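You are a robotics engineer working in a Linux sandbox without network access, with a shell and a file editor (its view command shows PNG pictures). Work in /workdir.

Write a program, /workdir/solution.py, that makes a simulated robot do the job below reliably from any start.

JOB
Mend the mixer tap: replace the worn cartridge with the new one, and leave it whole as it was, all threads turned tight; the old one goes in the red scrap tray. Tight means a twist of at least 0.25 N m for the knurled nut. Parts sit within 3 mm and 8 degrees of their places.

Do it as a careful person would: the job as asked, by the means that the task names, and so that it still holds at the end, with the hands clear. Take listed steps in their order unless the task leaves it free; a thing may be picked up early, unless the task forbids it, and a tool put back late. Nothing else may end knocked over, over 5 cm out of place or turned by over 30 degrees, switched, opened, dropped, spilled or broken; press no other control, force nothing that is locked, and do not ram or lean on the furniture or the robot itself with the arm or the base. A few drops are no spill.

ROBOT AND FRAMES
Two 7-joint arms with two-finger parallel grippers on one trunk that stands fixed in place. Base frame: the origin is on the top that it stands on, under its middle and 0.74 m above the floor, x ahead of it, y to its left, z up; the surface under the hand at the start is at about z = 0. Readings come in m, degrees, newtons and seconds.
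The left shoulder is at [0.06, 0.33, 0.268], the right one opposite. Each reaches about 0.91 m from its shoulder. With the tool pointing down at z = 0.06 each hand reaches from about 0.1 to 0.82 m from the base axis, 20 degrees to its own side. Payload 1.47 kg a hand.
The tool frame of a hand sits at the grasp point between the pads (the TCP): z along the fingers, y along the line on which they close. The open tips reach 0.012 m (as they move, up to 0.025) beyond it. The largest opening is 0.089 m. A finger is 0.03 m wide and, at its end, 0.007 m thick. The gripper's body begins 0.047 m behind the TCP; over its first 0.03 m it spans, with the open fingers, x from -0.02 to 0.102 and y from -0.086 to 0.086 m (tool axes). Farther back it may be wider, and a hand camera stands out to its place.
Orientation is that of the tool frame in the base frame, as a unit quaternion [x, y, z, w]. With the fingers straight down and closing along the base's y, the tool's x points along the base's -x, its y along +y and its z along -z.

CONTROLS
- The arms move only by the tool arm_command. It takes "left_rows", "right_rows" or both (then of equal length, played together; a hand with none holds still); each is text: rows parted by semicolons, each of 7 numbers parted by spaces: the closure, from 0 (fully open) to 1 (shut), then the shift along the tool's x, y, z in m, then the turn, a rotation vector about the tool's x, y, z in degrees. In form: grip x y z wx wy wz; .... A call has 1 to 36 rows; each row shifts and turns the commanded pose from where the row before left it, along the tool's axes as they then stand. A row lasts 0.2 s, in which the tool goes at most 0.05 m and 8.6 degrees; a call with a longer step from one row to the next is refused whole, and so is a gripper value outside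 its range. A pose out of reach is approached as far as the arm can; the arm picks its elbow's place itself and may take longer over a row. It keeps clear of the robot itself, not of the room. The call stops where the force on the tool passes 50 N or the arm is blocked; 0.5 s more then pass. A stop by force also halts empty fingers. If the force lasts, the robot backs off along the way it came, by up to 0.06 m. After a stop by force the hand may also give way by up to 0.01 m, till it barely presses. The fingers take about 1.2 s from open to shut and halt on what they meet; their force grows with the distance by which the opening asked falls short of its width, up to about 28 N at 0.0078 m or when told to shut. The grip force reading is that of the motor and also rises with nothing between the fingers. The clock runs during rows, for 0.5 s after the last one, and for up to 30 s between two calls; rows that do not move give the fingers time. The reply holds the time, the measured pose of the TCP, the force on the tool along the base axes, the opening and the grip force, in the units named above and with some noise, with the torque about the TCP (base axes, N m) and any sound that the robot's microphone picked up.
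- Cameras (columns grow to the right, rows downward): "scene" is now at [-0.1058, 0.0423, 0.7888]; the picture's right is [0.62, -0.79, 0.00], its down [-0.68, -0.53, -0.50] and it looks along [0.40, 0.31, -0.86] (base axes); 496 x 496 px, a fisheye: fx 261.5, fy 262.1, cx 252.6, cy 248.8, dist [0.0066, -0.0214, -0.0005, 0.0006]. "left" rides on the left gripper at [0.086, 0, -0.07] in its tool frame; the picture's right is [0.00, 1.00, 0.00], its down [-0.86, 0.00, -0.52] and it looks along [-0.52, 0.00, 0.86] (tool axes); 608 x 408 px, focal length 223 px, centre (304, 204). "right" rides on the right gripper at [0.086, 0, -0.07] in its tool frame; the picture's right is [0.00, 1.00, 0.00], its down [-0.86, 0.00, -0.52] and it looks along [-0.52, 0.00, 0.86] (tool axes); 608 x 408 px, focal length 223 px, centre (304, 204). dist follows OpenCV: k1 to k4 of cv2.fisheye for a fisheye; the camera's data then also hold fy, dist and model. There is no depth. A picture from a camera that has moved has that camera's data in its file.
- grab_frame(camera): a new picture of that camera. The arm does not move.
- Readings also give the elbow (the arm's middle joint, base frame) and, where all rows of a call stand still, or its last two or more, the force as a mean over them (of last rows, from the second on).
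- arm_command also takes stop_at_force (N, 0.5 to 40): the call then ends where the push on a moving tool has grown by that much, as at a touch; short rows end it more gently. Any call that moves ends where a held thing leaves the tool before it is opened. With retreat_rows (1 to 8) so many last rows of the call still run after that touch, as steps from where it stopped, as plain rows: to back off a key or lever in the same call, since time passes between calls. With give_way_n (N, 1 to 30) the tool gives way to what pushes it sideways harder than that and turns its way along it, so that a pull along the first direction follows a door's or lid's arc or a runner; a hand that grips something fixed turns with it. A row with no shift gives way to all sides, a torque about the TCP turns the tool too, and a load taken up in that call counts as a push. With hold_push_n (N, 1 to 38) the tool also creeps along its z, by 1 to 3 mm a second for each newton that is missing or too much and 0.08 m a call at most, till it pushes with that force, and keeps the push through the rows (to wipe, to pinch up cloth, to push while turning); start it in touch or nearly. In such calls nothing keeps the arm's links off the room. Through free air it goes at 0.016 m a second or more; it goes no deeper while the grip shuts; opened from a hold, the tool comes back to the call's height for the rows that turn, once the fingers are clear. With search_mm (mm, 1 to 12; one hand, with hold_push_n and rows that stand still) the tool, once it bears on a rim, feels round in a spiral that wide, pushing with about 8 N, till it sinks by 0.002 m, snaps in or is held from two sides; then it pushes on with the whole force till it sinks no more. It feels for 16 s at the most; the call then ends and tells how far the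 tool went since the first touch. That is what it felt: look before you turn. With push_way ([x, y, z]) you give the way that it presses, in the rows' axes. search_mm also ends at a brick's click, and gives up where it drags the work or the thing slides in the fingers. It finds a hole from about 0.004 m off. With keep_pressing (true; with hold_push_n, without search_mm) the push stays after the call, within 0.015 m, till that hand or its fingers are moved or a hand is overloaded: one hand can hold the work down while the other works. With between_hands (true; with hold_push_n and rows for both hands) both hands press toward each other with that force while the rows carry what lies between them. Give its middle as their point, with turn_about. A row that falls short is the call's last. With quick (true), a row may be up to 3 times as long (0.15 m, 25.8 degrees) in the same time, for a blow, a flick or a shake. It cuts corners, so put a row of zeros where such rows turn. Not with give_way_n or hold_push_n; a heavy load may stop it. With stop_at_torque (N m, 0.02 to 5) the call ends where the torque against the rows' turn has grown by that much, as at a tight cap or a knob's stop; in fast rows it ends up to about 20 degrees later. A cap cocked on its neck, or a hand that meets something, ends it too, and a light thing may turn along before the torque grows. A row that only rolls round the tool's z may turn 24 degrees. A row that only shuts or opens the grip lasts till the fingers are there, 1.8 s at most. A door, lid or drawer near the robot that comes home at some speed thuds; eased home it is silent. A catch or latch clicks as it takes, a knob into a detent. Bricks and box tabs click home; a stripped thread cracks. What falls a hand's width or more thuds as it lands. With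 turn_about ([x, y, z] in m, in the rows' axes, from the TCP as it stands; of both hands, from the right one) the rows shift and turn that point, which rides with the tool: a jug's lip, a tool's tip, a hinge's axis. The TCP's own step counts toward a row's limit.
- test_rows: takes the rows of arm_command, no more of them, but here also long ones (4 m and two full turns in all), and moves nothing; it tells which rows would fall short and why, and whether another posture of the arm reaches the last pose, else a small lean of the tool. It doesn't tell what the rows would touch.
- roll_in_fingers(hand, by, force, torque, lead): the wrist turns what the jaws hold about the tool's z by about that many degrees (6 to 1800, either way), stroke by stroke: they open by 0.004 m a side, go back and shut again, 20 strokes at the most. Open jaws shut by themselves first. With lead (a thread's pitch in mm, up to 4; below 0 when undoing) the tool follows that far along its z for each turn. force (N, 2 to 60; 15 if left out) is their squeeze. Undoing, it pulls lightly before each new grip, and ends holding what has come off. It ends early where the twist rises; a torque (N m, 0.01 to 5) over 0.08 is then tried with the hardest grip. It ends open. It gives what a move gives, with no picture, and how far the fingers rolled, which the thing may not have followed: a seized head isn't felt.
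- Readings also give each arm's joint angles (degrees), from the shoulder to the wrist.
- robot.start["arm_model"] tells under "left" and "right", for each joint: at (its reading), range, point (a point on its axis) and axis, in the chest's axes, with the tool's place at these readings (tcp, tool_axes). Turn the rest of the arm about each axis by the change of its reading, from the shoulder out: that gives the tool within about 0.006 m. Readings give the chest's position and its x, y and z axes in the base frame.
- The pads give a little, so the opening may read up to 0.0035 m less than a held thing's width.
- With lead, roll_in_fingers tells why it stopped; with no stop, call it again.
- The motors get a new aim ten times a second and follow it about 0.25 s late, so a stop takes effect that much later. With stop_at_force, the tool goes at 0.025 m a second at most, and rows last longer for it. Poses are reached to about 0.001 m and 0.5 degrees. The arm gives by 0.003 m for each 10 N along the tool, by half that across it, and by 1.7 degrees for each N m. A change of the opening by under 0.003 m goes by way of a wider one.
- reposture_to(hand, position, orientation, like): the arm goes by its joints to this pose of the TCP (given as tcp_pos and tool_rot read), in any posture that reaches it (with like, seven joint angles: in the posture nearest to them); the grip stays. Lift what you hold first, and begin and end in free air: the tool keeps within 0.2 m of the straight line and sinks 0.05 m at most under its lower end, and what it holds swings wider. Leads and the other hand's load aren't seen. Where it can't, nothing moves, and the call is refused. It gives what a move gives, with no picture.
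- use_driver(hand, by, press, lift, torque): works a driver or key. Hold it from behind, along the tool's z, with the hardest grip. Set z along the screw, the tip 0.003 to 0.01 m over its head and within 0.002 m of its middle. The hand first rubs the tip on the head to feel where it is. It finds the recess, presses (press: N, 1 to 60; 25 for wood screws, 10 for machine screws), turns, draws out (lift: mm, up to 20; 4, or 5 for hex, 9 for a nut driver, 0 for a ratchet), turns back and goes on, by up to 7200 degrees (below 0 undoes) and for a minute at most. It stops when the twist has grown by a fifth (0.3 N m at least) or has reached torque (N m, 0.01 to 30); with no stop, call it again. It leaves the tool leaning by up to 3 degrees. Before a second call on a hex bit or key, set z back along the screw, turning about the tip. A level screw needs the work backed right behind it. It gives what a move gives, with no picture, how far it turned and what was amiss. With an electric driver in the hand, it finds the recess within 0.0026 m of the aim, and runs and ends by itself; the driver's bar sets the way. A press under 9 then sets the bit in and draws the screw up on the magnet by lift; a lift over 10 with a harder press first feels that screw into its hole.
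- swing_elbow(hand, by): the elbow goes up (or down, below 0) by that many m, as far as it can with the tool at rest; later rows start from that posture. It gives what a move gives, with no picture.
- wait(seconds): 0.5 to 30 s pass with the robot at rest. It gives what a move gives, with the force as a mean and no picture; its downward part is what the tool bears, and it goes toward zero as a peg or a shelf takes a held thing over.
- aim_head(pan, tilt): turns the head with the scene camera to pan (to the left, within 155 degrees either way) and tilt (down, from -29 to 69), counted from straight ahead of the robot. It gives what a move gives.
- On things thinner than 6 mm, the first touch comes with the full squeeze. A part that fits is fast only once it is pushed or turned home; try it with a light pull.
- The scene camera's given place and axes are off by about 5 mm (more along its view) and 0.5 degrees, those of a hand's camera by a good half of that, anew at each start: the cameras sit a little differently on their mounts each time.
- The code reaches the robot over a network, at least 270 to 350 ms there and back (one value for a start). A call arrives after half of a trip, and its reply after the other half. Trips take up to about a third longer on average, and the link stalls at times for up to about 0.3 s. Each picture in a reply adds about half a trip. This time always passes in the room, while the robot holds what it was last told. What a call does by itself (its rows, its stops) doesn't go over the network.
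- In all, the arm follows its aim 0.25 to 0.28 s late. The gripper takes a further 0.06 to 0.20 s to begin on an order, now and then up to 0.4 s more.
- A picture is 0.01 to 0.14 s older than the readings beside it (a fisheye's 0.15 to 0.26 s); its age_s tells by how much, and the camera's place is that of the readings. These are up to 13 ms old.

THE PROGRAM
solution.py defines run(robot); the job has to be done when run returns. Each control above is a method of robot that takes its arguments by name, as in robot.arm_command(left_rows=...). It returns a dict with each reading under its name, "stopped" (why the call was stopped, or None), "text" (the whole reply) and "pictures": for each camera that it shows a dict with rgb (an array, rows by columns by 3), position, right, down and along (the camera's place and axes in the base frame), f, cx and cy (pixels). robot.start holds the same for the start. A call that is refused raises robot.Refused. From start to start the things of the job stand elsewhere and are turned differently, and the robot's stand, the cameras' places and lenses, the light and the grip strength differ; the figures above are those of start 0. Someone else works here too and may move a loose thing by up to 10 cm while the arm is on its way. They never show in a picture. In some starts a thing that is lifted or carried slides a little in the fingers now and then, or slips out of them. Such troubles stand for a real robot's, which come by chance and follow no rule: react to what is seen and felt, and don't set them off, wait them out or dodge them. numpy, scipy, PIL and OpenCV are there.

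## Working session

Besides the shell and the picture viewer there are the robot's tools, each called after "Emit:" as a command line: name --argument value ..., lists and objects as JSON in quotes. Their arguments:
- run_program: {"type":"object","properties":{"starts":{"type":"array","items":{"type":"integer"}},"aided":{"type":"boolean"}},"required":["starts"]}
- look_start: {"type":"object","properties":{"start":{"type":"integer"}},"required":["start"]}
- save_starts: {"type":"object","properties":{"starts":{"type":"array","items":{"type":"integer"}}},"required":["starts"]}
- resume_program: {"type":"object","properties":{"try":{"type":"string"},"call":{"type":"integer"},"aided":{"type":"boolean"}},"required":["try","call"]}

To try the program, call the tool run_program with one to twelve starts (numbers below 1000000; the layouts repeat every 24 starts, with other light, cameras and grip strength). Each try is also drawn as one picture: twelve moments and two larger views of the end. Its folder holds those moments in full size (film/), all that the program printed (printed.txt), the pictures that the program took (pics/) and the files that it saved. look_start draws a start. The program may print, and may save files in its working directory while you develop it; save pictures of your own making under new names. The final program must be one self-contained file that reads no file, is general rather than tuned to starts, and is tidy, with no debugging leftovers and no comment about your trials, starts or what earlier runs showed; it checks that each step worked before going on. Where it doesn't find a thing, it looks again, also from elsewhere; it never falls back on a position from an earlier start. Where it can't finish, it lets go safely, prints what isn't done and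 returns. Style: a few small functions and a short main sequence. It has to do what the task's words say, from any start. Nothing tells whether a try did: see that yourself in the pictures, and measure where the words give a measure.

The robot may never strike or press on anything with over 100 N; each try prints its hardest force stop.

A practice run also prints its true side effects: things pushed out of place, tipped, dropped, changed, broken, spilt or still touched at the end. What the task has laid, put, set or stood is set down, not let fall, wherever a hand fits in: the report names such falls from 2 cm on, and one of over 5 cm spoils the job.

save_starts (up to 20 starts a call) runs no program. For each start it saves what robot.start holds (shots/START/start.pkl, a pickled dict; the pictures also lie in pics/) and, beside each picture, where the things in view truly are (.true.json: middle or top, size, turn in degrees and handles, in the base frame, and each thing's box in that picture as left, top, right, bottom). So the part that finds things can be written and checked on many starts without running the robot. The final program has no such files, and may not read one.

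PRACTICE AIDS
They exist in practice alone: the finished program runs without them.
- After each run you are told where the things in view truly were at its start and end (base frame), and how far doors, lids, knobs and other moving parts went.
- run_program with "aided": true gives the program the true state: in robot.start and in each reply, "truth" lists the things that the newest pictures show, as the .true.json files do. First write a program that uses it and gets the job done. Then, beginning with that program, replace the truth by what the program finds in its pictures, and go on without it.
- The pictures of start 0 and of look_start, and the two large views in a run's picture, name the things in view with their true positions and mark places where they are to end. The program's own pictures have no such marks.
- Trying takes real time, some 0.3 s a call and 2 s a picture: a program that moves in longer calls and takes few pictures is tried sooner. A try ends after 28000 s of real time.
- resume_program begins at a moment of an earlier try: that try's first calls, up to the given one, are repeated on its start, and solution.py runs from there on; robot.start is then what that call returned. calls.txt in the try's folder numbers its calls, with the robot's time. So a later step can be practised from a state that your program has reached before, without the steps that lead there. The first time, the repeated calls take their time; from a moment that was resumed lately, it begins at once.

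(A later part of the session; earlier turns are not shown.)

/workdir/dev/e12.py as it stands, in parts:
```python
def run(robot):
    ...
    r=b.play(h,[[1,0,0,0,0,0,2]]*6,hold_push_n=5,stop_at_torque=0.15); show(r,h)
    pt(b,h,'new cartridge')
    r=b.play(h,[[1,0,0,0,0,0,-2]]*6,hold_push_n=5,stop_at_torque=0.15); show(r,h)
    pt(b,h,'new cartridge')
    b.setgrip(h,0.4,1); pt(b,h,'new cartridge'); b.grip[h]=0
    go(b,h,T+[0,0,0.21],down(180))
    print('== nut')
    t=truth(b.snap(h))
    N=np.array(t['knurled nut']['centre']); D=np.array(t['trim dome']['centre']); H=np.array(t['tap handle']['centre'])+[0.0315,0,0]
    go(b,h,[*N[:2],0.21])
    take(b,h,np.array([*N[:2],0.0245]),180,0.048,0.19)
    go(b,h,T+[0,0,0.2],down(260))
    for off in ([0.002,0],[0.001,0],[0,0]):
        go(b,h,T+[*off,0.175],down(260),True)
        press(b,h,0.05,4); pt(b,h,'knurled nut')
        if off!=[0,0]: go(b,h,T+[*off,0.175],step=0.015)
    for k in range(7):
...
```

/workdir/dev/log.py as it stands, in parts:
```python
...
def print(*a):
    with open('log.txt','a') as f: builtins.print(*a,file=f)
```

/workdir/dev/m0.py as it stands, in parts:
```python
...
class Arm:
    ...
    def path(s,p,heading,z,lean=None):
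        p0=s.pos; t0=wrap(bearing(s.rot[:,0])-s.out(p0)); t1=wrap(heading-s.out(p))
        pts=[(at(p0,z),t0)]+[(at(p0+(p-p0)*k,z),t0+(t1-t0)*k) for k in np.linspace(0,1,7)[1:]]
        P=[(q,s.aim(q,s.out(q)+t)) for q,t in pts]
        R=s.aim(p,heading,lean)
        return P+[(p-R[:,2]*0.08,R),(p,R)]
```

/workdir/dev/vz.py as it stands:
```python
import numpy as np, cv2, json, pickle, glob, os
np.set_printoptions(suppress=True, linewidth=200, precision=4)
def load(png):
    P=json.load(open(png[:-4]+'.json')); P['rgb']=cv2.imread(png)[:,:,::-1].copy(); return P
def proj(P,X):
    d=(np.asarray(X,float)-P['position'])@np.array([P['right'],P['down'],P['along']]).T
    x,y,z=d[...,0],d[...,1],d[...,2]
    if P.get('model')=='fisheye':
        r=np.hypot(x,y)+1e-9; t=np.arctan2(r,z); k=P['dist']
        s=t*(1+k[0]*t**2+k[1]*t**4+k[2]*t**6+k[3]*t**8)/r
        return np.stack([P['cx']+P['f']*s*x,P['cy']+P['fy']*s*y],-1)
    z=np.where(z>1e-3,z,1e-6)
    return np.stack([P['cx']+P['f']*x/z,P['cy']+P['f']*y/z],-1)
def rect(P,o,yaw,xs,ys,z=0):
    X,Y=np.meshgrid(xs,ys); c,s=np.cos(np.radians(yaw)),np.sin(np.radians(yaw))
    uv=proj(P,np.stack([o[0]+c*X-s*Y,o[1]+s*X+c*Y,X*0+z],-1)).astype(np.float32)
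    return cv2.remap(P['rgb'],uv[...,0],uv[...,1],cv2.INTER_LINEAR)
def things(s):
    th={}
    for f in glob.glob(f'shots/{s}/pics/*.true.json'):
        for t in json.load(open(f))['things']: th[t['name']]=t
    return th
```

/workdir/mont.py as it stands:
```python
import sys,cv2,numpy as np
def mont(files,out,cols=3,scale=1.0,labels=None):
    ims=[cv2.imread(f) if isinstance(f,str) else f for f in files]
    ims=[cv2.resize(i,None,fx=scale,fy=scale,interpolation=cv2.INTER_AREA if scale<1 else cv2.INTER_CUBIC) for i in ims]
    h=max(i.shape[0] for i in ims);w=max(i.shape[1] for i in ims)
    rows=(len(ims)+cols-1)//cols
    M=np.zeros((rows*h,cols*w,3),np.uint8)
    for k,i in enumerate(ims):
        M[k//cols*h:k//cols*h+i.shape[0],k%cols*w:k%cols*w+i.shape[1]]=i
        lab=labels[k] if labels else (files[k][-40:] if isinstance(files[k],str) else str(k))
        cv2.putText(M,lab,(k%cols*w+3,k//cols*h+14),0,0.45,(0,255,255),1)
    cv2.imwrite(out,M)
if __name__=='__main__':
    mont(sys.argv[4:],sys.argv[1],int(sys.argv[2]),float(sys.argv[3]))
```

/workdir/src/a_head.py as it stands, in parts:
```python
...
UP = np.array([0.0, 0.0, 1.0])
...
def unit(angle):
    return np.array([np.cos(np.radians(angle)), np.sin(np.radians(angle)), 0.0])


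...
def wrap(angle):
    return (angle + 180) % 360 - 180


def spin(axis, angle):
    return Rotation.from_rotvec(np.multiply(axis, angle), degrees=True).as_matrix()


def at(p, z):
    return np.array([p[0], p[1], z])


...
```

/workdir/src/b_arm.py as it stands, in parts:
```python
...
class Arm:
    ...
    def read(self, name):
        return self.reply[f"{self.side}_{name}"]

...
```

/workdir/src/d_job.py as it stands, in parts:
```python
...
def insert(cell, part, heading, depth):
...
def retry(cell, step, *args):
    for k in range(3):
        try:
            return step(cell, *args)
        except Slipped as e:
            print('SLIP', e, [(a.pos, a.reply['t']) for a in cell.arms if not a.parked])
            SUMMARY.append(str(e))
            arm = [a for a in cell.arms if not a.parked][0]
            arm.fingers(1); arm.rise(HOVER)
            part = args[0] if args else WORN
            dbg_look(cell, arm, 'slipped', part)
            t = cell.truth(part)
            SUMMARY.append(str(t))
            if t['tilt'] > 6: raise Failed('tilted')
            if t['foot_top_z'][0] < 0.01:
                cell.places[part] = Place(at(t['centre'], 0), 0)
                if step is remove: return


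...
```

```bash
cd /workdir && for s in 2 14 23; do echo == $s; grep -v '^undo\|pull\|calib\|survey' runs/019_start$s/log.txt | cut -c1-230 | tail -9; done; cat > dev/dv.py <<'EOF'
import sys,pickle,glob,cv2,numpy as np
sys.path.insert(0,'/workdir')
from mont import mont
fs=sys.argv[3:]
mont([pickle.load(open(f,'rb'))['P']['rgb'][:,:,::-1].copy() for f in fs],'/workdir/v/m.png',int(sys.argv[1]),float(sys.argv[2]),[f[5:].replace('/data','')[:-4] for f in fs])
EOF
python3 dev/dv.py 3 0.9 $(ls runs/019_start2/data/*.pkl | tail -3) $(ls runs/019_start14/data/*.pkl | tail -1) $(ls runs/019_start23/data/*.pkl | tail -2)
```

```text
== 2
LOOK 18 put nut t 239.2 [0.522, 0.28, 0.008] -77.0 0 [0.0, 0.016] in tool [  1.2  -1.6 211.6] ryaw -85 w 0.0668 J [26.9, -0.8, -20.6, 119.2, -0.1, 61.4, 14.8]
LOOK 19 pregrasp worn cartridge t 251.3 [0.58, 0.065, 0.115] -180.0 0 [0.08, 0.149] in tool [-1.1  0.4 69.3] ryaw -153 w 0.0537 J [35.7, 24.3, -10.6, 92.5, 4.9, 63.5, -3.2]
LOOK 20 lifted worn cartridge t 266.1 [0.58, 0.066, 0.195] -180.0 0 [0.16, 0.229] in tool [ 0.8 -0.6 27.6] ryaw -153 w 0.0239 J [35.1, 22.6, -10.0, 88.4, 3.9, 69.6, -2.6]
LOOK 21 carried worn cartridge t 273.5 [0.019, 0.192, 0.191] 101.0 0 [0.156, 0.226] in tool [ 0.5  0.2 28.2] ryaw -152 w 0.0239 J [78.4, -81.2, 17.0, 165.7, 16.8, 94.9, -23.9]
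touch worn cartridge [0.0203 0.1953 0.0688] [0.02  0.195 0.067]
LOOK 22 put worn cartridge t 283.8 [0.026, 0.217, 0.039] 105.0 0 [0.004, 0.073] in tool [-36.1   1.2 180.6] ryaw -148 w 0.0434 J [81.5, -76.5, 16.1, 164.8, 15.5, 91.3, -20.8]
LOOK 23 find new cartridge t 290.9 [0.534, 0.164, 0.035] -47.0 0 [0.0, 0.069] in tool [  1.1   0.3 184.4] ryaw -28 w 0.0434 J [35.2, 6.9, -16.9, 110.3, 2.6, 63.2, -1.9]
LOOK 24 pregrasp new cartridge t 306.0 [0.479, 0.214, 0.035] -41.0 0 [0.0, 0.069] in tool [ 68.5 -28.   68.8] ryaw -156 w 0.0537 J [43.1, 16.6, -24.9, 119.6, 9.8, 45.5, 127.7]
FAILED the fingers did not get the new cartridge
== 14
spot [0.32 0.05 0.  ] 0.11999999731779099
LOOK 17 carried nut t 212.1 [0.322, 0.051, 0.202] 120.0 0 [0.194, 0.21] in tool [-0.6  0.1 16.7] ryaw 34 w 0.0472 J [80.0, -0.9, -24.4, 119.5, -0.3, 61.1, -30.1]
touch nut [0.3203 0.051  0.0248] [0.32  0.05  0.025]
LOOK 18 put nut t 223.3 [0.32, 0.05, 0.008] 120.0 0 [0.0, 0.016] in tool [  2.5   0.8 211.2] ryaw 35 w 0.0672 J [79.0, -1.4, -23.4, 119.9, -0.6, 61.6, -29.5]
LOOK 19 pregrasp worn cartridge t 236.1 [0.115, -0.13, 0.115] 90.0 0 [0.08, 0.149] in tool [ 0.7 -0.9 67.5] ryaw 15 w 0.0544 J [81.8, -56.9, -6.4, 166.4, -6.0, 70.8, 5.6]
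LOOK 20 lifted worn cartridge t 250.5 [0.114, -0.13, 0.195] 90.0 0 [0.16, 0.23] in tool [-0.2  0.2 28.1] ryaw 15 w 0.0239 J [82.1, -57.9, -5.2, 160.2, -4.9, 77.7, 5.7]
spot [0.11 0.04 0.  ] 0.09055385138137424
LOOK 21 carried worn cartridge t 254.9 [0.11, 0.039, 0.194] 143.0 0 [0.159, 0.228] in tool [ 0.2 -0.  27.4] ryaw 16 w 0.0239 J [99.2, -19.1, -15.5, 136.7, -5.7, 61.8, -40.2]
FAILED the right hand did not get through: stopped in row 4 (right hand): the force on the tool passed its limit at 57 N (the readings are from after the stop); the commanded pose is now the measured one
== 23
LOOK 18 put nut t 210.9 [0.342, -0.29, 0.008] -111.0 0 [0.0, 0.016] in tool [  0.1   0.5 212. ] ryaw -119 w 0.0676 J [21.0, -38.2, -11.1, 150.9, -7.5, 67.0, 7.1]
LOOK 19 pregrasp worn cartridge t 223.1 [0.235, -0.12, 0.115] -90.0 0 [0.08, 0.149] in tool [ 0.3 -0.6 68.9] ryaw -140 w 0.0536 J [45.6, -37.7, 4.3, 157.1, 2.9, 60.9, -2.6]
LOOK 20 lifted worn cartridge t 237.4 [0.235, -0.12, 0.195] -90.0 0 [0.16, 0.23] in tool [ 0.8  0.4 27.1] ryaw -140 w 0.0237 J [46.3, -40.5, 3.3, 152.4, 2.5, 68.1, -2.5]
LOOK 21 carried worn cartridge t 245.4 [0.107, -0.68, 0.193] 137.0 0 [0.158, 0.228] in tool [ 0.5 -0.5 27.6] ryaw -141 w 0.0237 J [-3.8, -57.6, -60.0, 136.2, -47.2, 84.4, 41.6]
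touch worn cartridge [ 0.1054 -0.6806  0.0664] [ 0.105 -0.68   0.067]
LOOK 22 put worn cartridge t 255.6 [0.105, -0.681, 0.039] 137.0 0 [0.004, 0.073] in tool [  0.9  -0.6 181. ] ryaw -141 w 0.0438 J [-4.5, -57.1, -60.1, 136.3, -47.0, 83.9, 40.8]
LOOK 23 find new cartridge t 263.7 [0.148, -0.227, 0.035] 86.0 0 [0.0, 0.069] in tool [  2.3  -1.1 185.4] ryaw 37 w 0.0438 J [42.8, -77.9, 3.5, 166.1, 3.5, 92.8, -5.3]
LOOK 24 pregrasp new cartridge t 269.4 [0.148, -0.227, 0.035] 86.0 0 [0.0, 0.069] in tool [ 8.2 -0.  67.7] ryaw 37 w 0.0535 J [42.5, -45.1, 8.1, 173.2, 5.6, 68.9, -4.8]
FAILED the fingers met something over the new cartridge
```

View /workdir/v/m.png

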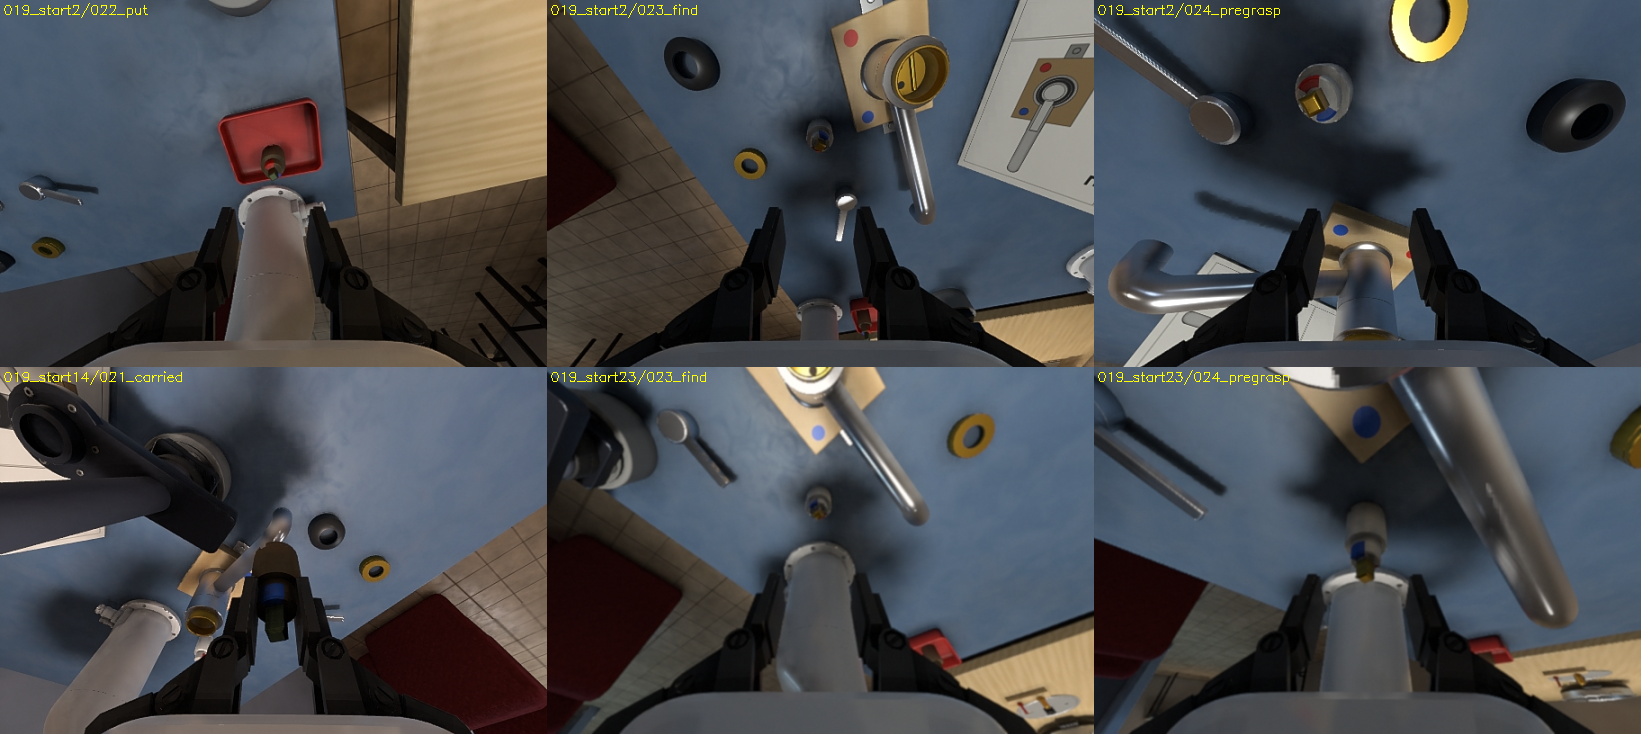

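View /workdir/runs/019_start14/film.png

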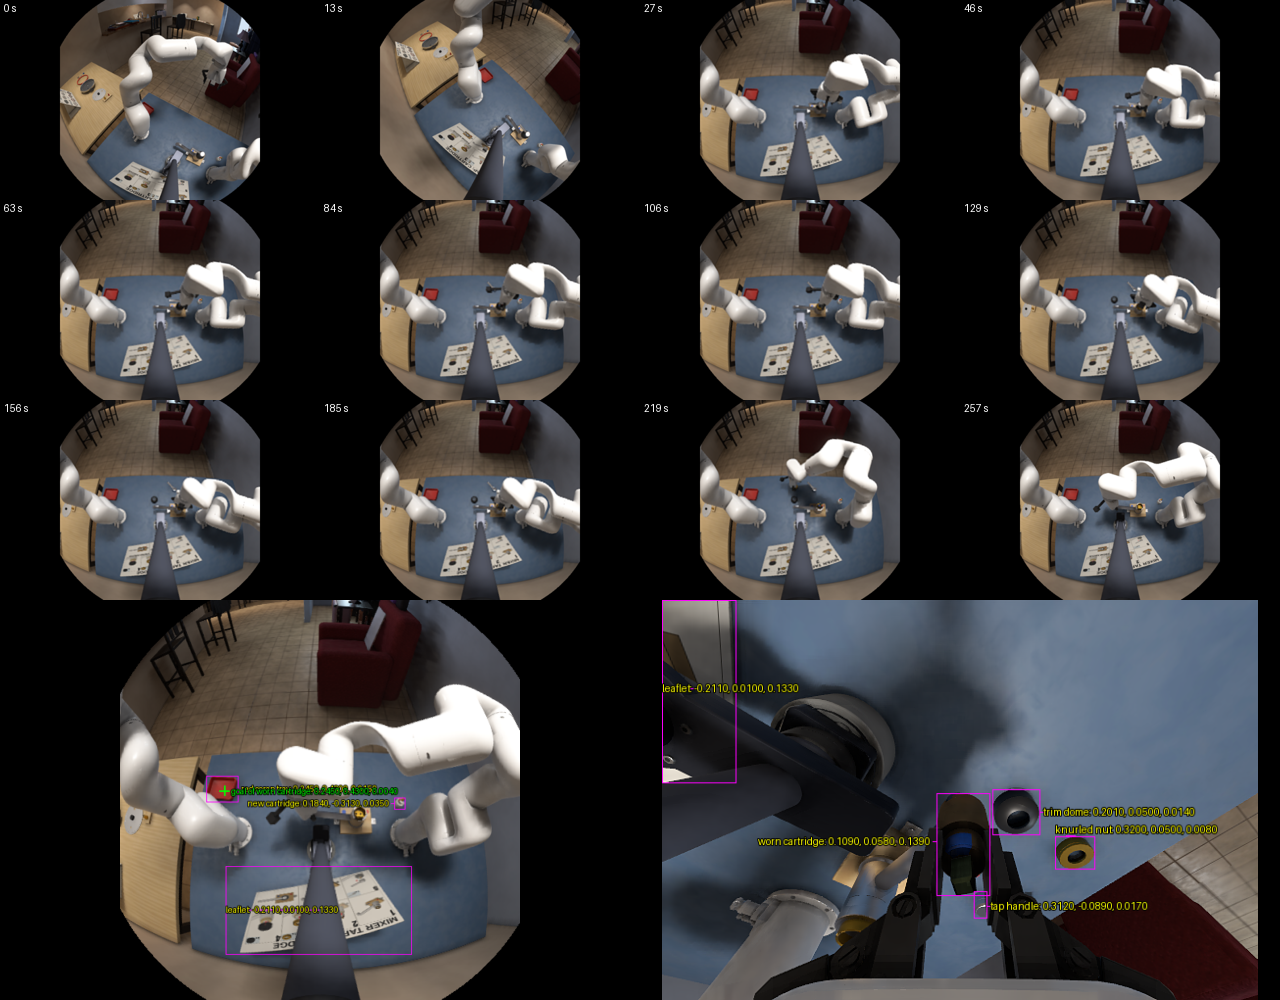

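```bash
cd /workdir && cat > dev/geo.py <<'EOF'
import sys; sys.path.insert(0,'/workdir/dev'); sys.path.insert(0,'/workdir')
from vz import *; from mont import mont
from scipy.spatial.transform import Rotation as Rot
from scipy.optimize import least_squares
def rz(d): return Rot.from_euler('z',d,degrees=True).as_matrix()
def recs(run): return [dict(pickle.load(open(f,'rb')),f=f) for f in sorted(glob.glob(run+'/data/*.pkl'))]
def fixcam(P,e):
    A=np.array([P['right'],P['down'],P['along']]).T
    B=A@Rot.from_rotvec(e[3:]).as_matrix()
    return dict(P,position=np.array(P['position'])+A@e[:3],right=B[:,0],down=B[:,1],along=B[:,2])
def dot(P,X,sign):
    u=proj(P,X); rad=0.0065*P['f']/np.dot(X-P['position'],P['along'])
    x0,y0=int(u[0]),int(u[1]); w=int(rad*2+8)
    if not(w<x0<608-w and w<y0<340): return
    im=np.log(P['rgb'][y0-w:y0+w+1,x0-w:x0+w+1].astype(float)+5)
    m=(im[...,0]-im[...,1]>0.33) if sign<0 else (im[...,2]-im[...,1]>0.3)&(im[...,2]-im[...,0]>0.4)
    n,lab,st,c=cv2.connectedComponentsWithStats(m.astype(np.uint8))
    cs=proj(P,X+0.0058*np.array([[np.cos(a),np.sin(a),0] for a in np.linspace(0,6.28,30)])); area=cv2.contourArea(cs.astype(np.float32))
    for i in range(1,n):
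        if 0.8<st[i,4]/area<1.35: return c[i]+[x0-w,y0-w],st[i,4]/area
def calib(run,D=None):
    R=[r for r in recs(run) if r['tag']!='survey']; t=R[0]['seen']
    tp=np.array([*t['trim dome']['centre'][:2],0]); ty=t['tap handle']['yaw']
    obs=[]
    for r in R:
        if r['side']!=R[0]['side']: continue
        for k,s in enumerate((-1,1)):
            d=dot(r['P'],tp+rz(ty)@[0.04*s,-0.033,0.02],s)
            if d: obs.append((r['P'],k,d[0],d[1]))
    def res(x):
        DD=x[6:].reshape(2,3) if D is None else D
        return np.concatenate([proj(fixcam(P,x[:6]),tp+rz(ty)@DD[k])-u for P,k,u,_ in obs])
    s=least_squares(res,np.r_[np.zeros(6),-0.04,-0.033,0.02,0.04,-0.033,0.02],loss='soft_l1',f_scale=0.4,x_scale=1e-3)
    return s,obs,tp,ty
if __name__=='__main__':
    for run in sorted(glob.glob('runs/019_*')):
        s,obs,tp,ty=calib(run)
        print(run,len(obs),np.round(s.x[:3]*1e3,1),np.round(np.degrees(s.x[3:6]),2),np.round(s.x[6:]*1e3,1),'med res',np.median(np.abs(s.fun)).round(2),np.median([o[3] for o in obs]))
EOF
python3 dev/geo.py
```

```text
runs/019_start14 10 [-1.3 -1.  -9.5] [-0.56 -0.09  0.31] [-20.8 -32.4  42.   43.7 -33.   28.7] med res 0.1 1.1903720524810173Traceback (most recent call last):
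  File "/workdir/dev/geo.py", line 37, in <module>
    s,obs,tp,ty=calib(run)
                ~~~~~^^^^^
  File "/workdir/dev/geo.py", line 33, in calib
    s=least_squares(res,np.r_[np.zeros(6),-0.04,-0.033,0.02,0.04,-0.033,0.02],loss='soft_l1',f_scale=0.4,x_scale=1e-3)
    return func(*args, **kwargs)
    vector_fun = VectorFunction(
        fun_wrapped,
    ...<6 lines>...
        workers=workers
    )
    self._update_fun()
    ~~~~~~~~~~~~~~~~^^
    self.f = self.fun_wrapped(xp_copy(self.x))
             ~~~~~~~~~~~~~~~~^^^^^^^^^^^^^^^^^
    return np.atleast_1d(self.fun(x))
                         ~~~~~~~~^^^
    return self.f(x, *self.args, **self.kwargs)
           ~~~~~~^^^^^^^^^^^^^^^^^^^^^^^^^^^^^^
  File "/workdir/dev/geo.py", line 32, in res
    return np.concatenate([proj(fixcam(P,x[:6]),tp+rz(ty)@DD[k])-u for P,k,u,_ in obs])
           ~~~~~~~~~~~~~~^^^^^^^^^^^^^^^^^^^^^^^^^^^^^^^^^^^^^^^^^^^^^^^^^^^^^^^^^^^^^^
ValueError: need at least one array to concatenate
```

```bash
cd /workdir && python3 - <<'EOF'
import sys; sys.path.insert(0,'dev')
from geo import *
ims=[];lab=[]
def grid(P,o,yaw,z,x0,x1,y0,y1,px,step=0.01):
    xs=np.arange(x0,x1,px); ys=np.arange(y1,y0,-px)
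    im=rect(P,o,yaw,xs,ys,z)[:,:,::-1].copy()
    for x in np.arange(-0.3,0.3,step):
        for y in np.arange(-0.3,0.3,step):
            cv2.circle(im,(int(round((x-x0)/px)),int(round((y1-y)/px))),1,(0,255,0) if abs(x)>1e-6 and abs(y)>1e-6 else (0,0,255),-1)
    return im
for f,o,y in (('runs/014_start1/pics/086_left.png',(0.58,0.065),180),('runs/004_start20/pics/021_left.png',(0.185,0.03),-90)):
    ims.append(grid(load(f),o,y,0.02,-0.085,0.085,-0.06,0.06,0.00028)); lab.append(f)
R=recs('runs/019_start5')
ims.append(grid(R[5]['P'],(0.251,-0.202),-45,0.02,-0.085,0.085,-0.06,0.06,0.00028)); lab.append('5')
# vertical plane through spout
def vert(P,o,yaw,x0,x1,z0,z1,px):
    X,Z=np.meshgrid(np.arange(x0,x1,px),np.arange(z1,z0,-px)); c,s=np.cos(np.radians(yaw)),np.sin(np.radians(yaw))
    uv=proj(P,np.stack([o[0]+c*X,o[1]+s*X,Z],-1)).astype(np.float32)
    im=cv2.remap(P['rgb'],uv[...,0],uv[...,1],cv2.INTER_LINEAR)[:,:,::-1].copy()
    for x in np.arange(-0.3,0.3,0.02):
        for z in np.arange(0,0.3,0.02): cv2.circle(im,(int(round((x-x0)/px)),int(round((z1-z)/px))),1,(0,255,0) if abs(x)>1e-6 and abs(z-0.1)>1e-6 else (0,0,255),-1)
    return im
for run,i,o,y in (('runs/019_start2',23,(0.58,0.065),180),('runs/019_start5',23,(0.251,-0.202),-45),('runs/019_start14',12,(0.115,-0.13),90)):
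    ims.append(vert(recs(run)[i]['P'],o,y,-0.08,0.22,0,0.2,0.0005)); lab.append(run)
mont(ims,'v/m.png',3,1,lab)
EOF
```

```text
(no output)
```

View /workdir/v/m.png

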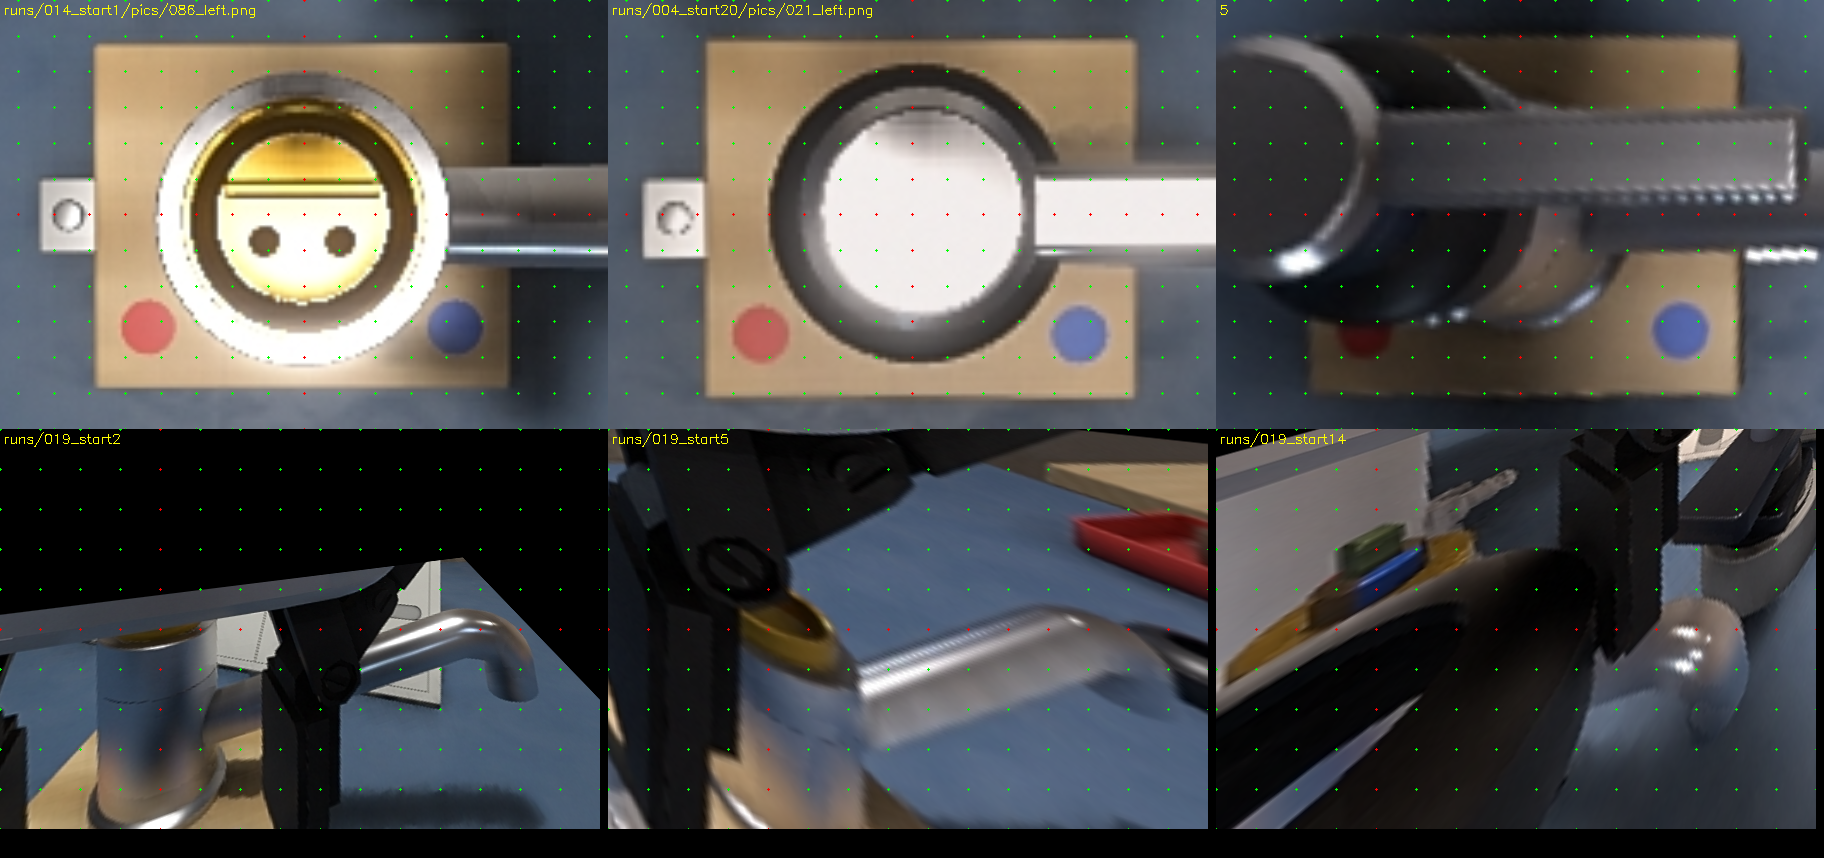

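```bash
cd /workdir && sed -i 's/\[0.04\*s,-0.033,0.02\]/[0.044*s,-0.033,0.02]/; s/X+0.0058/X+0.008/; s/rad=0.0065/rad=0.008/; s/if 0.8<st\[i,4\]\/area<1.35/if 0.85<st[i,4]\/area<1.15/; s/-0.04,-0.033,0.02,0.04,-0.033/-0.044,-0.033,0.02,0.044,-0.033/' dev/geo.py && python3 dev/geo.py
```

```text
runs/019_start14 7 [  3.7 -22.9  18.7] [-0.9  -2.15  4.68] [-49.2 -29.4 -14.   44.  -33.   20. ] med res 0.24 0.9670693218208648
runs/019_start2 20 [ 0.  -7.6 11.7] [-0.26  0.36  0.22] [-44.5 -32.3   8.7  43.5 -32.2   8.8] med res 0.06 1.005032484612257
runs/019_start23 12 [ 1.1  1.4 -5.8] [0.21 0.25 0.05] [-43.5 -32.4  22.2  44.  -33.   20. ] med res 0.04 0.9535665750278505
runs/019_start5 15 [ -2.6  15.2 -21.3] [-0.    0.55  0.12] [-44.2 -32.2  49.3  44.  -33.   20. ] med res 0.12 1.1076411684405287
```

```bash
cd /workdir && cat > dev/crops.py <<'EOF'
import sys; sys.path.insert(0,'/workdir/dev')
from geo import *
def crop(r,t,size=0.05,out=300,gain=True):
    P=r['P']; c=np.array(t['centre']); u=proj(P,c); d=np.dot(c-P['position'],P['along']) if 'model' not in P else np.linalg.norm(c-P['position'])
    w=size*P['f']/d; s=out/(2*w)
    M=np.array([[s,0,out/2-s*u[0]],[0,s,out/2-s*u[1]]])
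    im=cv2.warpAffine(P['rgb'][:,:,::-1],M,(out,out),flags=cv2.INTER_CUBIC)
    if gain: im=np.clip(im*(min(3,220/np.percentile(im,98))),0,255).astype(np.uint8)
    return im,M,d
if __name__=='__main__':
    ims=[];lab=[]
    for name in ('tap handle','trim dome','knurled nut','new cartridge','worn cartridge'):
        L=[]
        for run in sorted(glob.glob('runs/019_*')):
            for r in recs(run):
                for t in r['truth']:
                    if t['name']==name and t['foot_top_z'][0]<0.01 and 'model' not in r['P']:
                        u=proj(r['P'],t['centre'])
                        if 40<u[0]<570 and 30<u[1]<250: L.append((np.linalg.norm(np.array(t['centre'])-r['P']['position']),len(L),r,t))
        for d,_,r,t in sorted(L)[:6]:
            ims.append(crop(r,t,0.065 if 'handle' in name else 0.04)[0]); lab.append(r['f'][9:].replace('/data','')[:-4])
        while len(ims)%6: ims.append(ims[-1]*0); lab.append('')
    mont(ims,'v/m.png',6,1,lab)
EOF
python3 dev/crops.py
```

```text
(no output)
```

View /workdir/v/m.png

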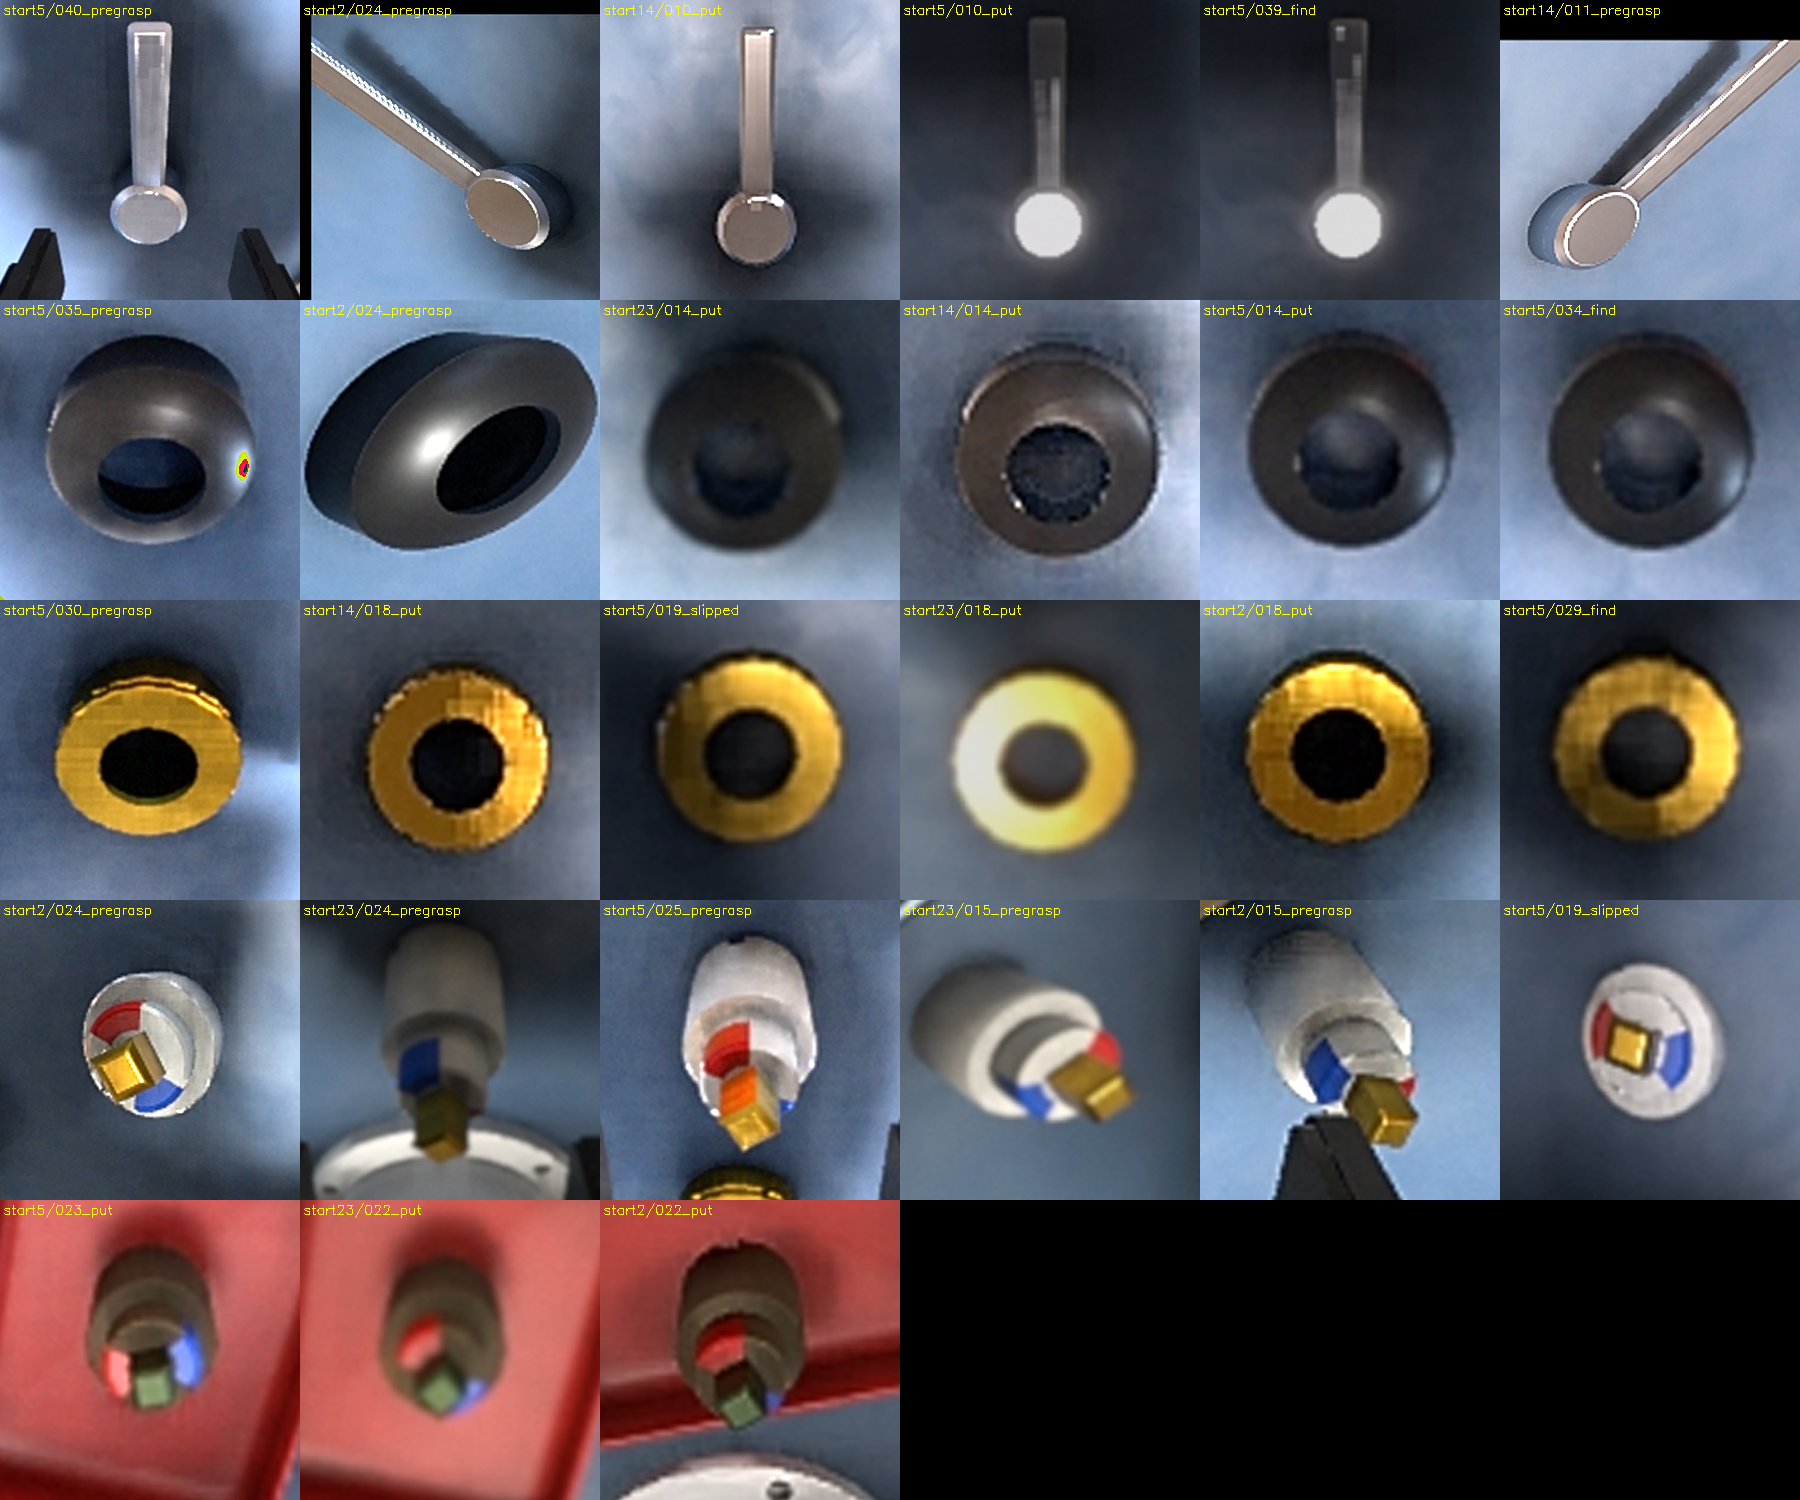

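```bash
cd /workdir && cat > src/c_see.py <<'EOF'

# ---------------------------------------------------------------- seeing

@dataclass
class Place:
    """Where a thing stands: the middle of its foot, its turn, and how well it matched a picture."""
    p: np.ndarray
    yaw: float
    score: float = 0.0


def circle(radius, z, centre=(0, 0), arc=(0, 360), n=24):
    return [at(centre, z) + radius * unit(a) for a in np.linspace(*arc, n + 1)]


def line(*corners, n=4):
    return [p for a, b in zip(corners, corners[1:]) for p in np.linspace(a, b, n, endpoint=False)] + [corners[-1]]


def box(x0, x1, y, z, n=4):
    return line((x0, -y, z), (x1, -y, z), (x1, y, z), (x0, y, z), (x0, -y, z), n=n)


class Shape:
    """What a thing looks like: curves along which it shows edges, and points of known colour."""

    def __init__(self, edges, colours, turns=24):
        self.turns = turns
        self.starts = np.concatenate([curve[:-1] for curve in edges])
        self.ends = np.concatenate([curve[1:] for curve in edges])
        self.colours = [(name, np.array(points)) for name, points in colours]


def ramp(x, zero, one):
    return np.clip((x - zero) / (one - zero), 0, 1)


class View:
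    """A picture with its camera, its edges, and its colours as told against the table's."""

    def __init__(self, picture, table, mount=np.zeros(6)):
        self.picture = picture
        self.remount(mount)
        rgb = cv2.GaussianBlur(picture["rgb"].astype(np.float32), (0, 0), 0.7)
        self.log = np.log(rgb + 5)
        shading = rgb / (cv2.GaussianBlur(rgb.mean(2), (0, 0), 8)[..., None] + 15)
        gy, gx = np.gradient(shading, axis=(0, 1))
        sharp = np.dstack([(gx * gx).sum(2), (gx * gy).sum(2), (gy * gy).sum(2)])
        self.edges = {False: sharp, True: cv2.GaussianBlur(sharp, (0, 0), 2)}
        samples = self.sample(self.log, table[None])[0]
        samples = samples[samples.min(1) > 3]
        samples = samples[np.argsort(samples[:, 0] - samples[:, 2])[:len(samples) // 2 + 1]]
        red, green, blue = np.moveaxis(self.log - np.median(samples, 0), 2, 0)
        self.warm, self.tint, self.light = warm, tint, light = red - blue, green - (red + blue) / 2, (red + green + blue) / 3
        plain = ramp(abs(tint), 0.3, 0.15)
        grey = ramp(warm, 0.2, 0.4) * ramp(warm, 1.2, 0.9) * plain
        self.colours = {
            "table": ramp(warm, 0.45, 0.2) * ramp(warm, -0.5, -0.3) * plain,
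            "grey": grey,
            "black": ramp(warm, 1.2, 0.9) * plain * ramp(light, -0.2, -0.6),
            "wood": ramp(warm, 0.7, 1.0) * ramp(warm, 2.2, 1.8) * ramp(tint, -0.15, -0.05),
            "brass": ramp(warm, 0.8, 1.3) * ramp(tint, 0.05, 0.2),
            "red": ramp(warm, 0.6, 1.0) * ramp(tint, -0.05, -0.2),
            "blue": ramp(warm, 0.1, -0.2) * ramp(tint, 0.0, -0.1),
        }

    def remount(self, mount):
        """Correct the camera's given pose by a shift and a turn in its own axes."""
        axes = np.column_stack([self.picture[k] for k in ("right", "down", "along")])
        self.eye = self.picture["position"] + axes @ mount[:3]
        self.axes = axes @ Rotation.from_rotvec(mount[3:]).as_matrix()

    def project(self, points):
        camera = self.picture
        d = (points - self.eye) @ self.axes
        if camera.get("model") == "fisheye":
            r = np.hypot(d[..., :1], d[..., 1:2]) + 1e-9
            angle = np.arctan2(r, d[..., 2:])
            scale = angle * np.polyval([*camera["dist"][::-1], 1], np.minimum(angle, 1.2)**2) / r
        else:
            scale = 1 / np.maximum(d[..., 2:], 1e-4)
        return d[..., :2] * scale * [camera["f"], camera.get("fy", camera["f"])] + [camera["cx"], camera["cy"]]

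    def sample(self, image, points):
        """The image's values at rows of points in space; zero outside the picture."""
        return cv2.remap(image, self.project(points).astype(np.float32), None, cv2.INTER_LINEAR)

    def score(self, shape, positions, yaw, coarse=False):
        """How well the shape, so turned, explains the picture at each position: 1 at best."""
        def placed(points):
            return positions[:, None] + points @ spin(UP, yaw).T

        middles = placed((shape.starts + shape.ends) / 2)
        tx, ty = np.moveaxis(self.project(placed(shape.ends)) - self.project(placed(shape.starts)), 2, 0)
        xx, xy, yy = np.moveaxis(self.sample(self.edges[coarse], middles), 2, 0)
        across = np.sqrt(np.abs(xx * ty * ty - 2 * xy * tx * ty + yy * tx * tx) / (tx * tx + ty * ty + 1e-9))
        along = np.sqrt(np.abs(xx + yy - across**2))
        edge = ((across - along) / (across + along + 0.05)).mean(1)
        colour = np.mean([self.sample(self.colours[name], placed(points)).mean(1) for name, points in shape.colours], 0)
        return 0.6 * edge + 0.4 * colour

    def refine(self, shape, start, rise=0):
        """Climb to the best match near a place, in ever smaller steps."""
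        best, steps = Place(start.p, start.yaw), np.arange(-2, 3)
        offsets = np.stack(np.meshgrid(steps, steps, steps if rise else [0]), -1).reshape(-1, 3) * [1, 1, rise]
        for step in 0.002 * 0.7**np.arange(10):
            positions = best.p + offsets * step
            for yaw in best.yaw + 2000 * step * (steps if shape.turns > 1 else np.zeros(1)):
                scores = self.score(shape, positions, yaw)
                if scores.max() > best.score:
                    best = Place(positions[scores.argmax()], yaw, scores.max())
        return best

    def search(self, shape, positions, keep=5):
        """The best distinct matches of the shape among the positions, the best first."""
        yaws = np.arange(shape.turns) * 360 / shape.turns
        scores = np.array([np.concatenate([self.score(shape, positions[k:k + 4000], yaw, True)
                                           for k in range(0, len(positions), 4000)]) for yaw in yaws])
        found = []
        for _ in range(keep):
            turn, k = np.unravel_index(scores.argmax(), scores.shape)
            found.append(self.refine(shape, Place(positions[k], yaws[turn])))
            scores[:, np.linalg.norm(positions - positions[k], axis=1) < 0.012] = -1
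        return sorted(found, key=lambda place: -place.score)

EOF
cat > dev/vload.py <<'EOF'
import sys,pickle,glob,os,json
sys.path.insert(0,'/workdir'); sys.path.insert(0,'/workdir/dev')
from mont import mont
for f in ('a_head','c_see')+(('c_shapes',) if os.path.exists('/workdir/src/c_shapes.py') else ()): exec(open('/workdir/src/%s.py'%f).read())
np.set_printoptions(suppress=True, linewidth=200, precision=4)
def recs(run): return [dict(pickle.load(open(f,'rb')),f=f) for f in sorted(glob.glob(run+'/data/*.pkl'))]
def tappose(t): return Place(at(t['trim dome']['centre'],0),t['tap handle']['yaw'])
def tablepts(tap):
    g=np.stack(np.meshgrid(np.arange(-0.58,0.65,0.02),np.arange(-0.3,0.55,0.02),[0.]),-1).reshape(-1,3)
    return tap.p+g@spin(UP,tap.yaw).T
def foot(t):
    c=np.array(t['centre'])-(0.0315*unit(t['yaw']) if 'handle' in t['name'] else 0)
    return Place(at(c,t['foot_top_z'][0]),t['yaw'])
def overlay(v,shape,pl,size=0.05,out=300):
    u=v.project(pl.p+[0,0,0.02]); d=np.linalg.norm(pl.p-v.eye); w=size*v.picture['f']/d; s=out/(2*w)
    M=np.array([[s,0,out/2-s*u[0]],[0,s,out/2-s*u[1]]])
    im=cv2.warpAffine(v.picture['rgb'][:,:,::-1],M,(out,out),flags=cv2.INTER_CUBIC)
    im=np.clip(im*(min(3,220/(1+np.percentile(im,98)))),0,255).astype(np.uint8)
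    T=lambda X:(v.project(pl.p+X@spin(UP,pl.yaw).T)*s+M[:,2])
    for q in T((shape.starts+shape.ends)/2): cv2.circle(im,(int(round(q[0])),int(round(q[1]))),1,(0,255,0),-1)
    for name,pts in shape.colours:
        for q in T(pts): cv2.circle(im,(int(round(q[0])),int(round(q[1]))),1,(255,0,255),-1)
    return im
EOF
cat > src/c_shapes.py <<'EOF'

def dot(x, radius, n):
    return circle(radius, 0.02, (x, -0.0325), n=n)


BLOCK = Shape([box(-0.06, 0.06, 0.05, 0.02, 8), dot(-0.044, 0.008, 16), dot(0.044, 0.008, 16)],
              [("red", dot(-0.044, 0.003, 4)), ("blue", dot(0.044, 0.003, 4)), ("wood", box(-0.054, 0.054, 0.045, 0.02)),
               ("table", box(-0.09, 0.09, 0.075, 0))])
EOF
cat > dev/t1.py <<'EOF'
from vload import *
import time
ims=[];lab=[]
for run in sorted(glob.glob('runs/019_*')):
    R=recs(run); tap=tappose(R[0]['seen']); tp=tablepts(tap)
    for r in R[2:6]:
        v=View(r['P'],tp); t0=time.time()
        if r['tag']=='survey':
            g=tp[::1]; g=np.stack(np.meshgrid(np.arange(-0.1,0.8,0.008),np.arange(-0.6,0.6,0.008),[0.]),-1).reshape(-1,3)
            F=v.search(BLOCK,g); pl=F[0]; print([round(f.score,2) for f in F])
        else: pl=v.refine(BLOCK,tap,rise=2)
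        print(run,r['tag'],np.round((pl.p-tap.p)*1e3,1),round(wrap(pl.yaw-tap.yaw),2),round(pl.score,2),'%.1fs'%(time.time()-t0))
        ims.append(overlay(v,BLOCK,pl,0.11,400)); lab.append(run[5:])
mont(ims,'v/m.png',4,1,lab)
EOF
python3 dev/t1.py
```

```text
[np.float64(0.33), np.float64(0.32), np.float64(0.31), np.float64(0.31), np.float64(0.31)]
runs/019_start14 survey [138.6 564.6   0. ] 3.16 0.33 32.3s
runs/019_start14 calib [ 1.2 -4.  -2.4] -0.47 0.61 0.2s
runs/019_start14 calib [ 5.6  1.  -3.5] 0.33 0.45 0.3s
runs/019_start14 calib [-3.5 -1.9 -0.6] -0.07 0.65 0.2s
[np.float64(0.42), np.float64(0.41), np.float64(0.41), np.float64(0.41), np.float64(0.36)]
runs/019_start2 survey [-550.1  130.5    0. ] -4.83 0.42 26.7s
runs/019_start2 calib [ 1.6  2.4 -2.1] 0.0 0.48 0.2s
runs/019_start2 calib [-1.5  0.9 -0.4] 0.16 0.66 0.2s
runs/019_start2 calib [ 1.7 -2.8  2.1] -1.08 0.46 0.2s
[np.float64(0.55), np.float64(0.34), np.float64(0.33), np.float64(0.32), np.float64(0.29)]
runs/019_start23 survey [-1.5 16.5  0. ] -0.14 0.55 19.4s
runs/019_start23 calib [-3.1 -1.2 -4.9] 0.59 0.44 0.2s
runs/019_start23 calib [ 1.1 -4.7 -4.2] -0.23 0.65 0.2s
runs/019_start23 calib [-0.1  3.1 -4.7] -0.5 0.42 0.2s
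[np.float64(0.55), np.float64(0.55), np.float64(0.3), np.float64(0.21), np.float64(0.21)]
runs/019_start5 survey [  3.  -10.8   0. ] -0.6 0.55 18.4s
runs/019_start5 calib [1.8 2.1 4.9] -0.5 0.46 0.2s
runs/019_start5 calib [-0.8  1.6  2. ] 0.93 0.47 0.2s
runs/019_start5 calib [-0.1 -1.   0.2] 0.63 0.59 0.2s
```

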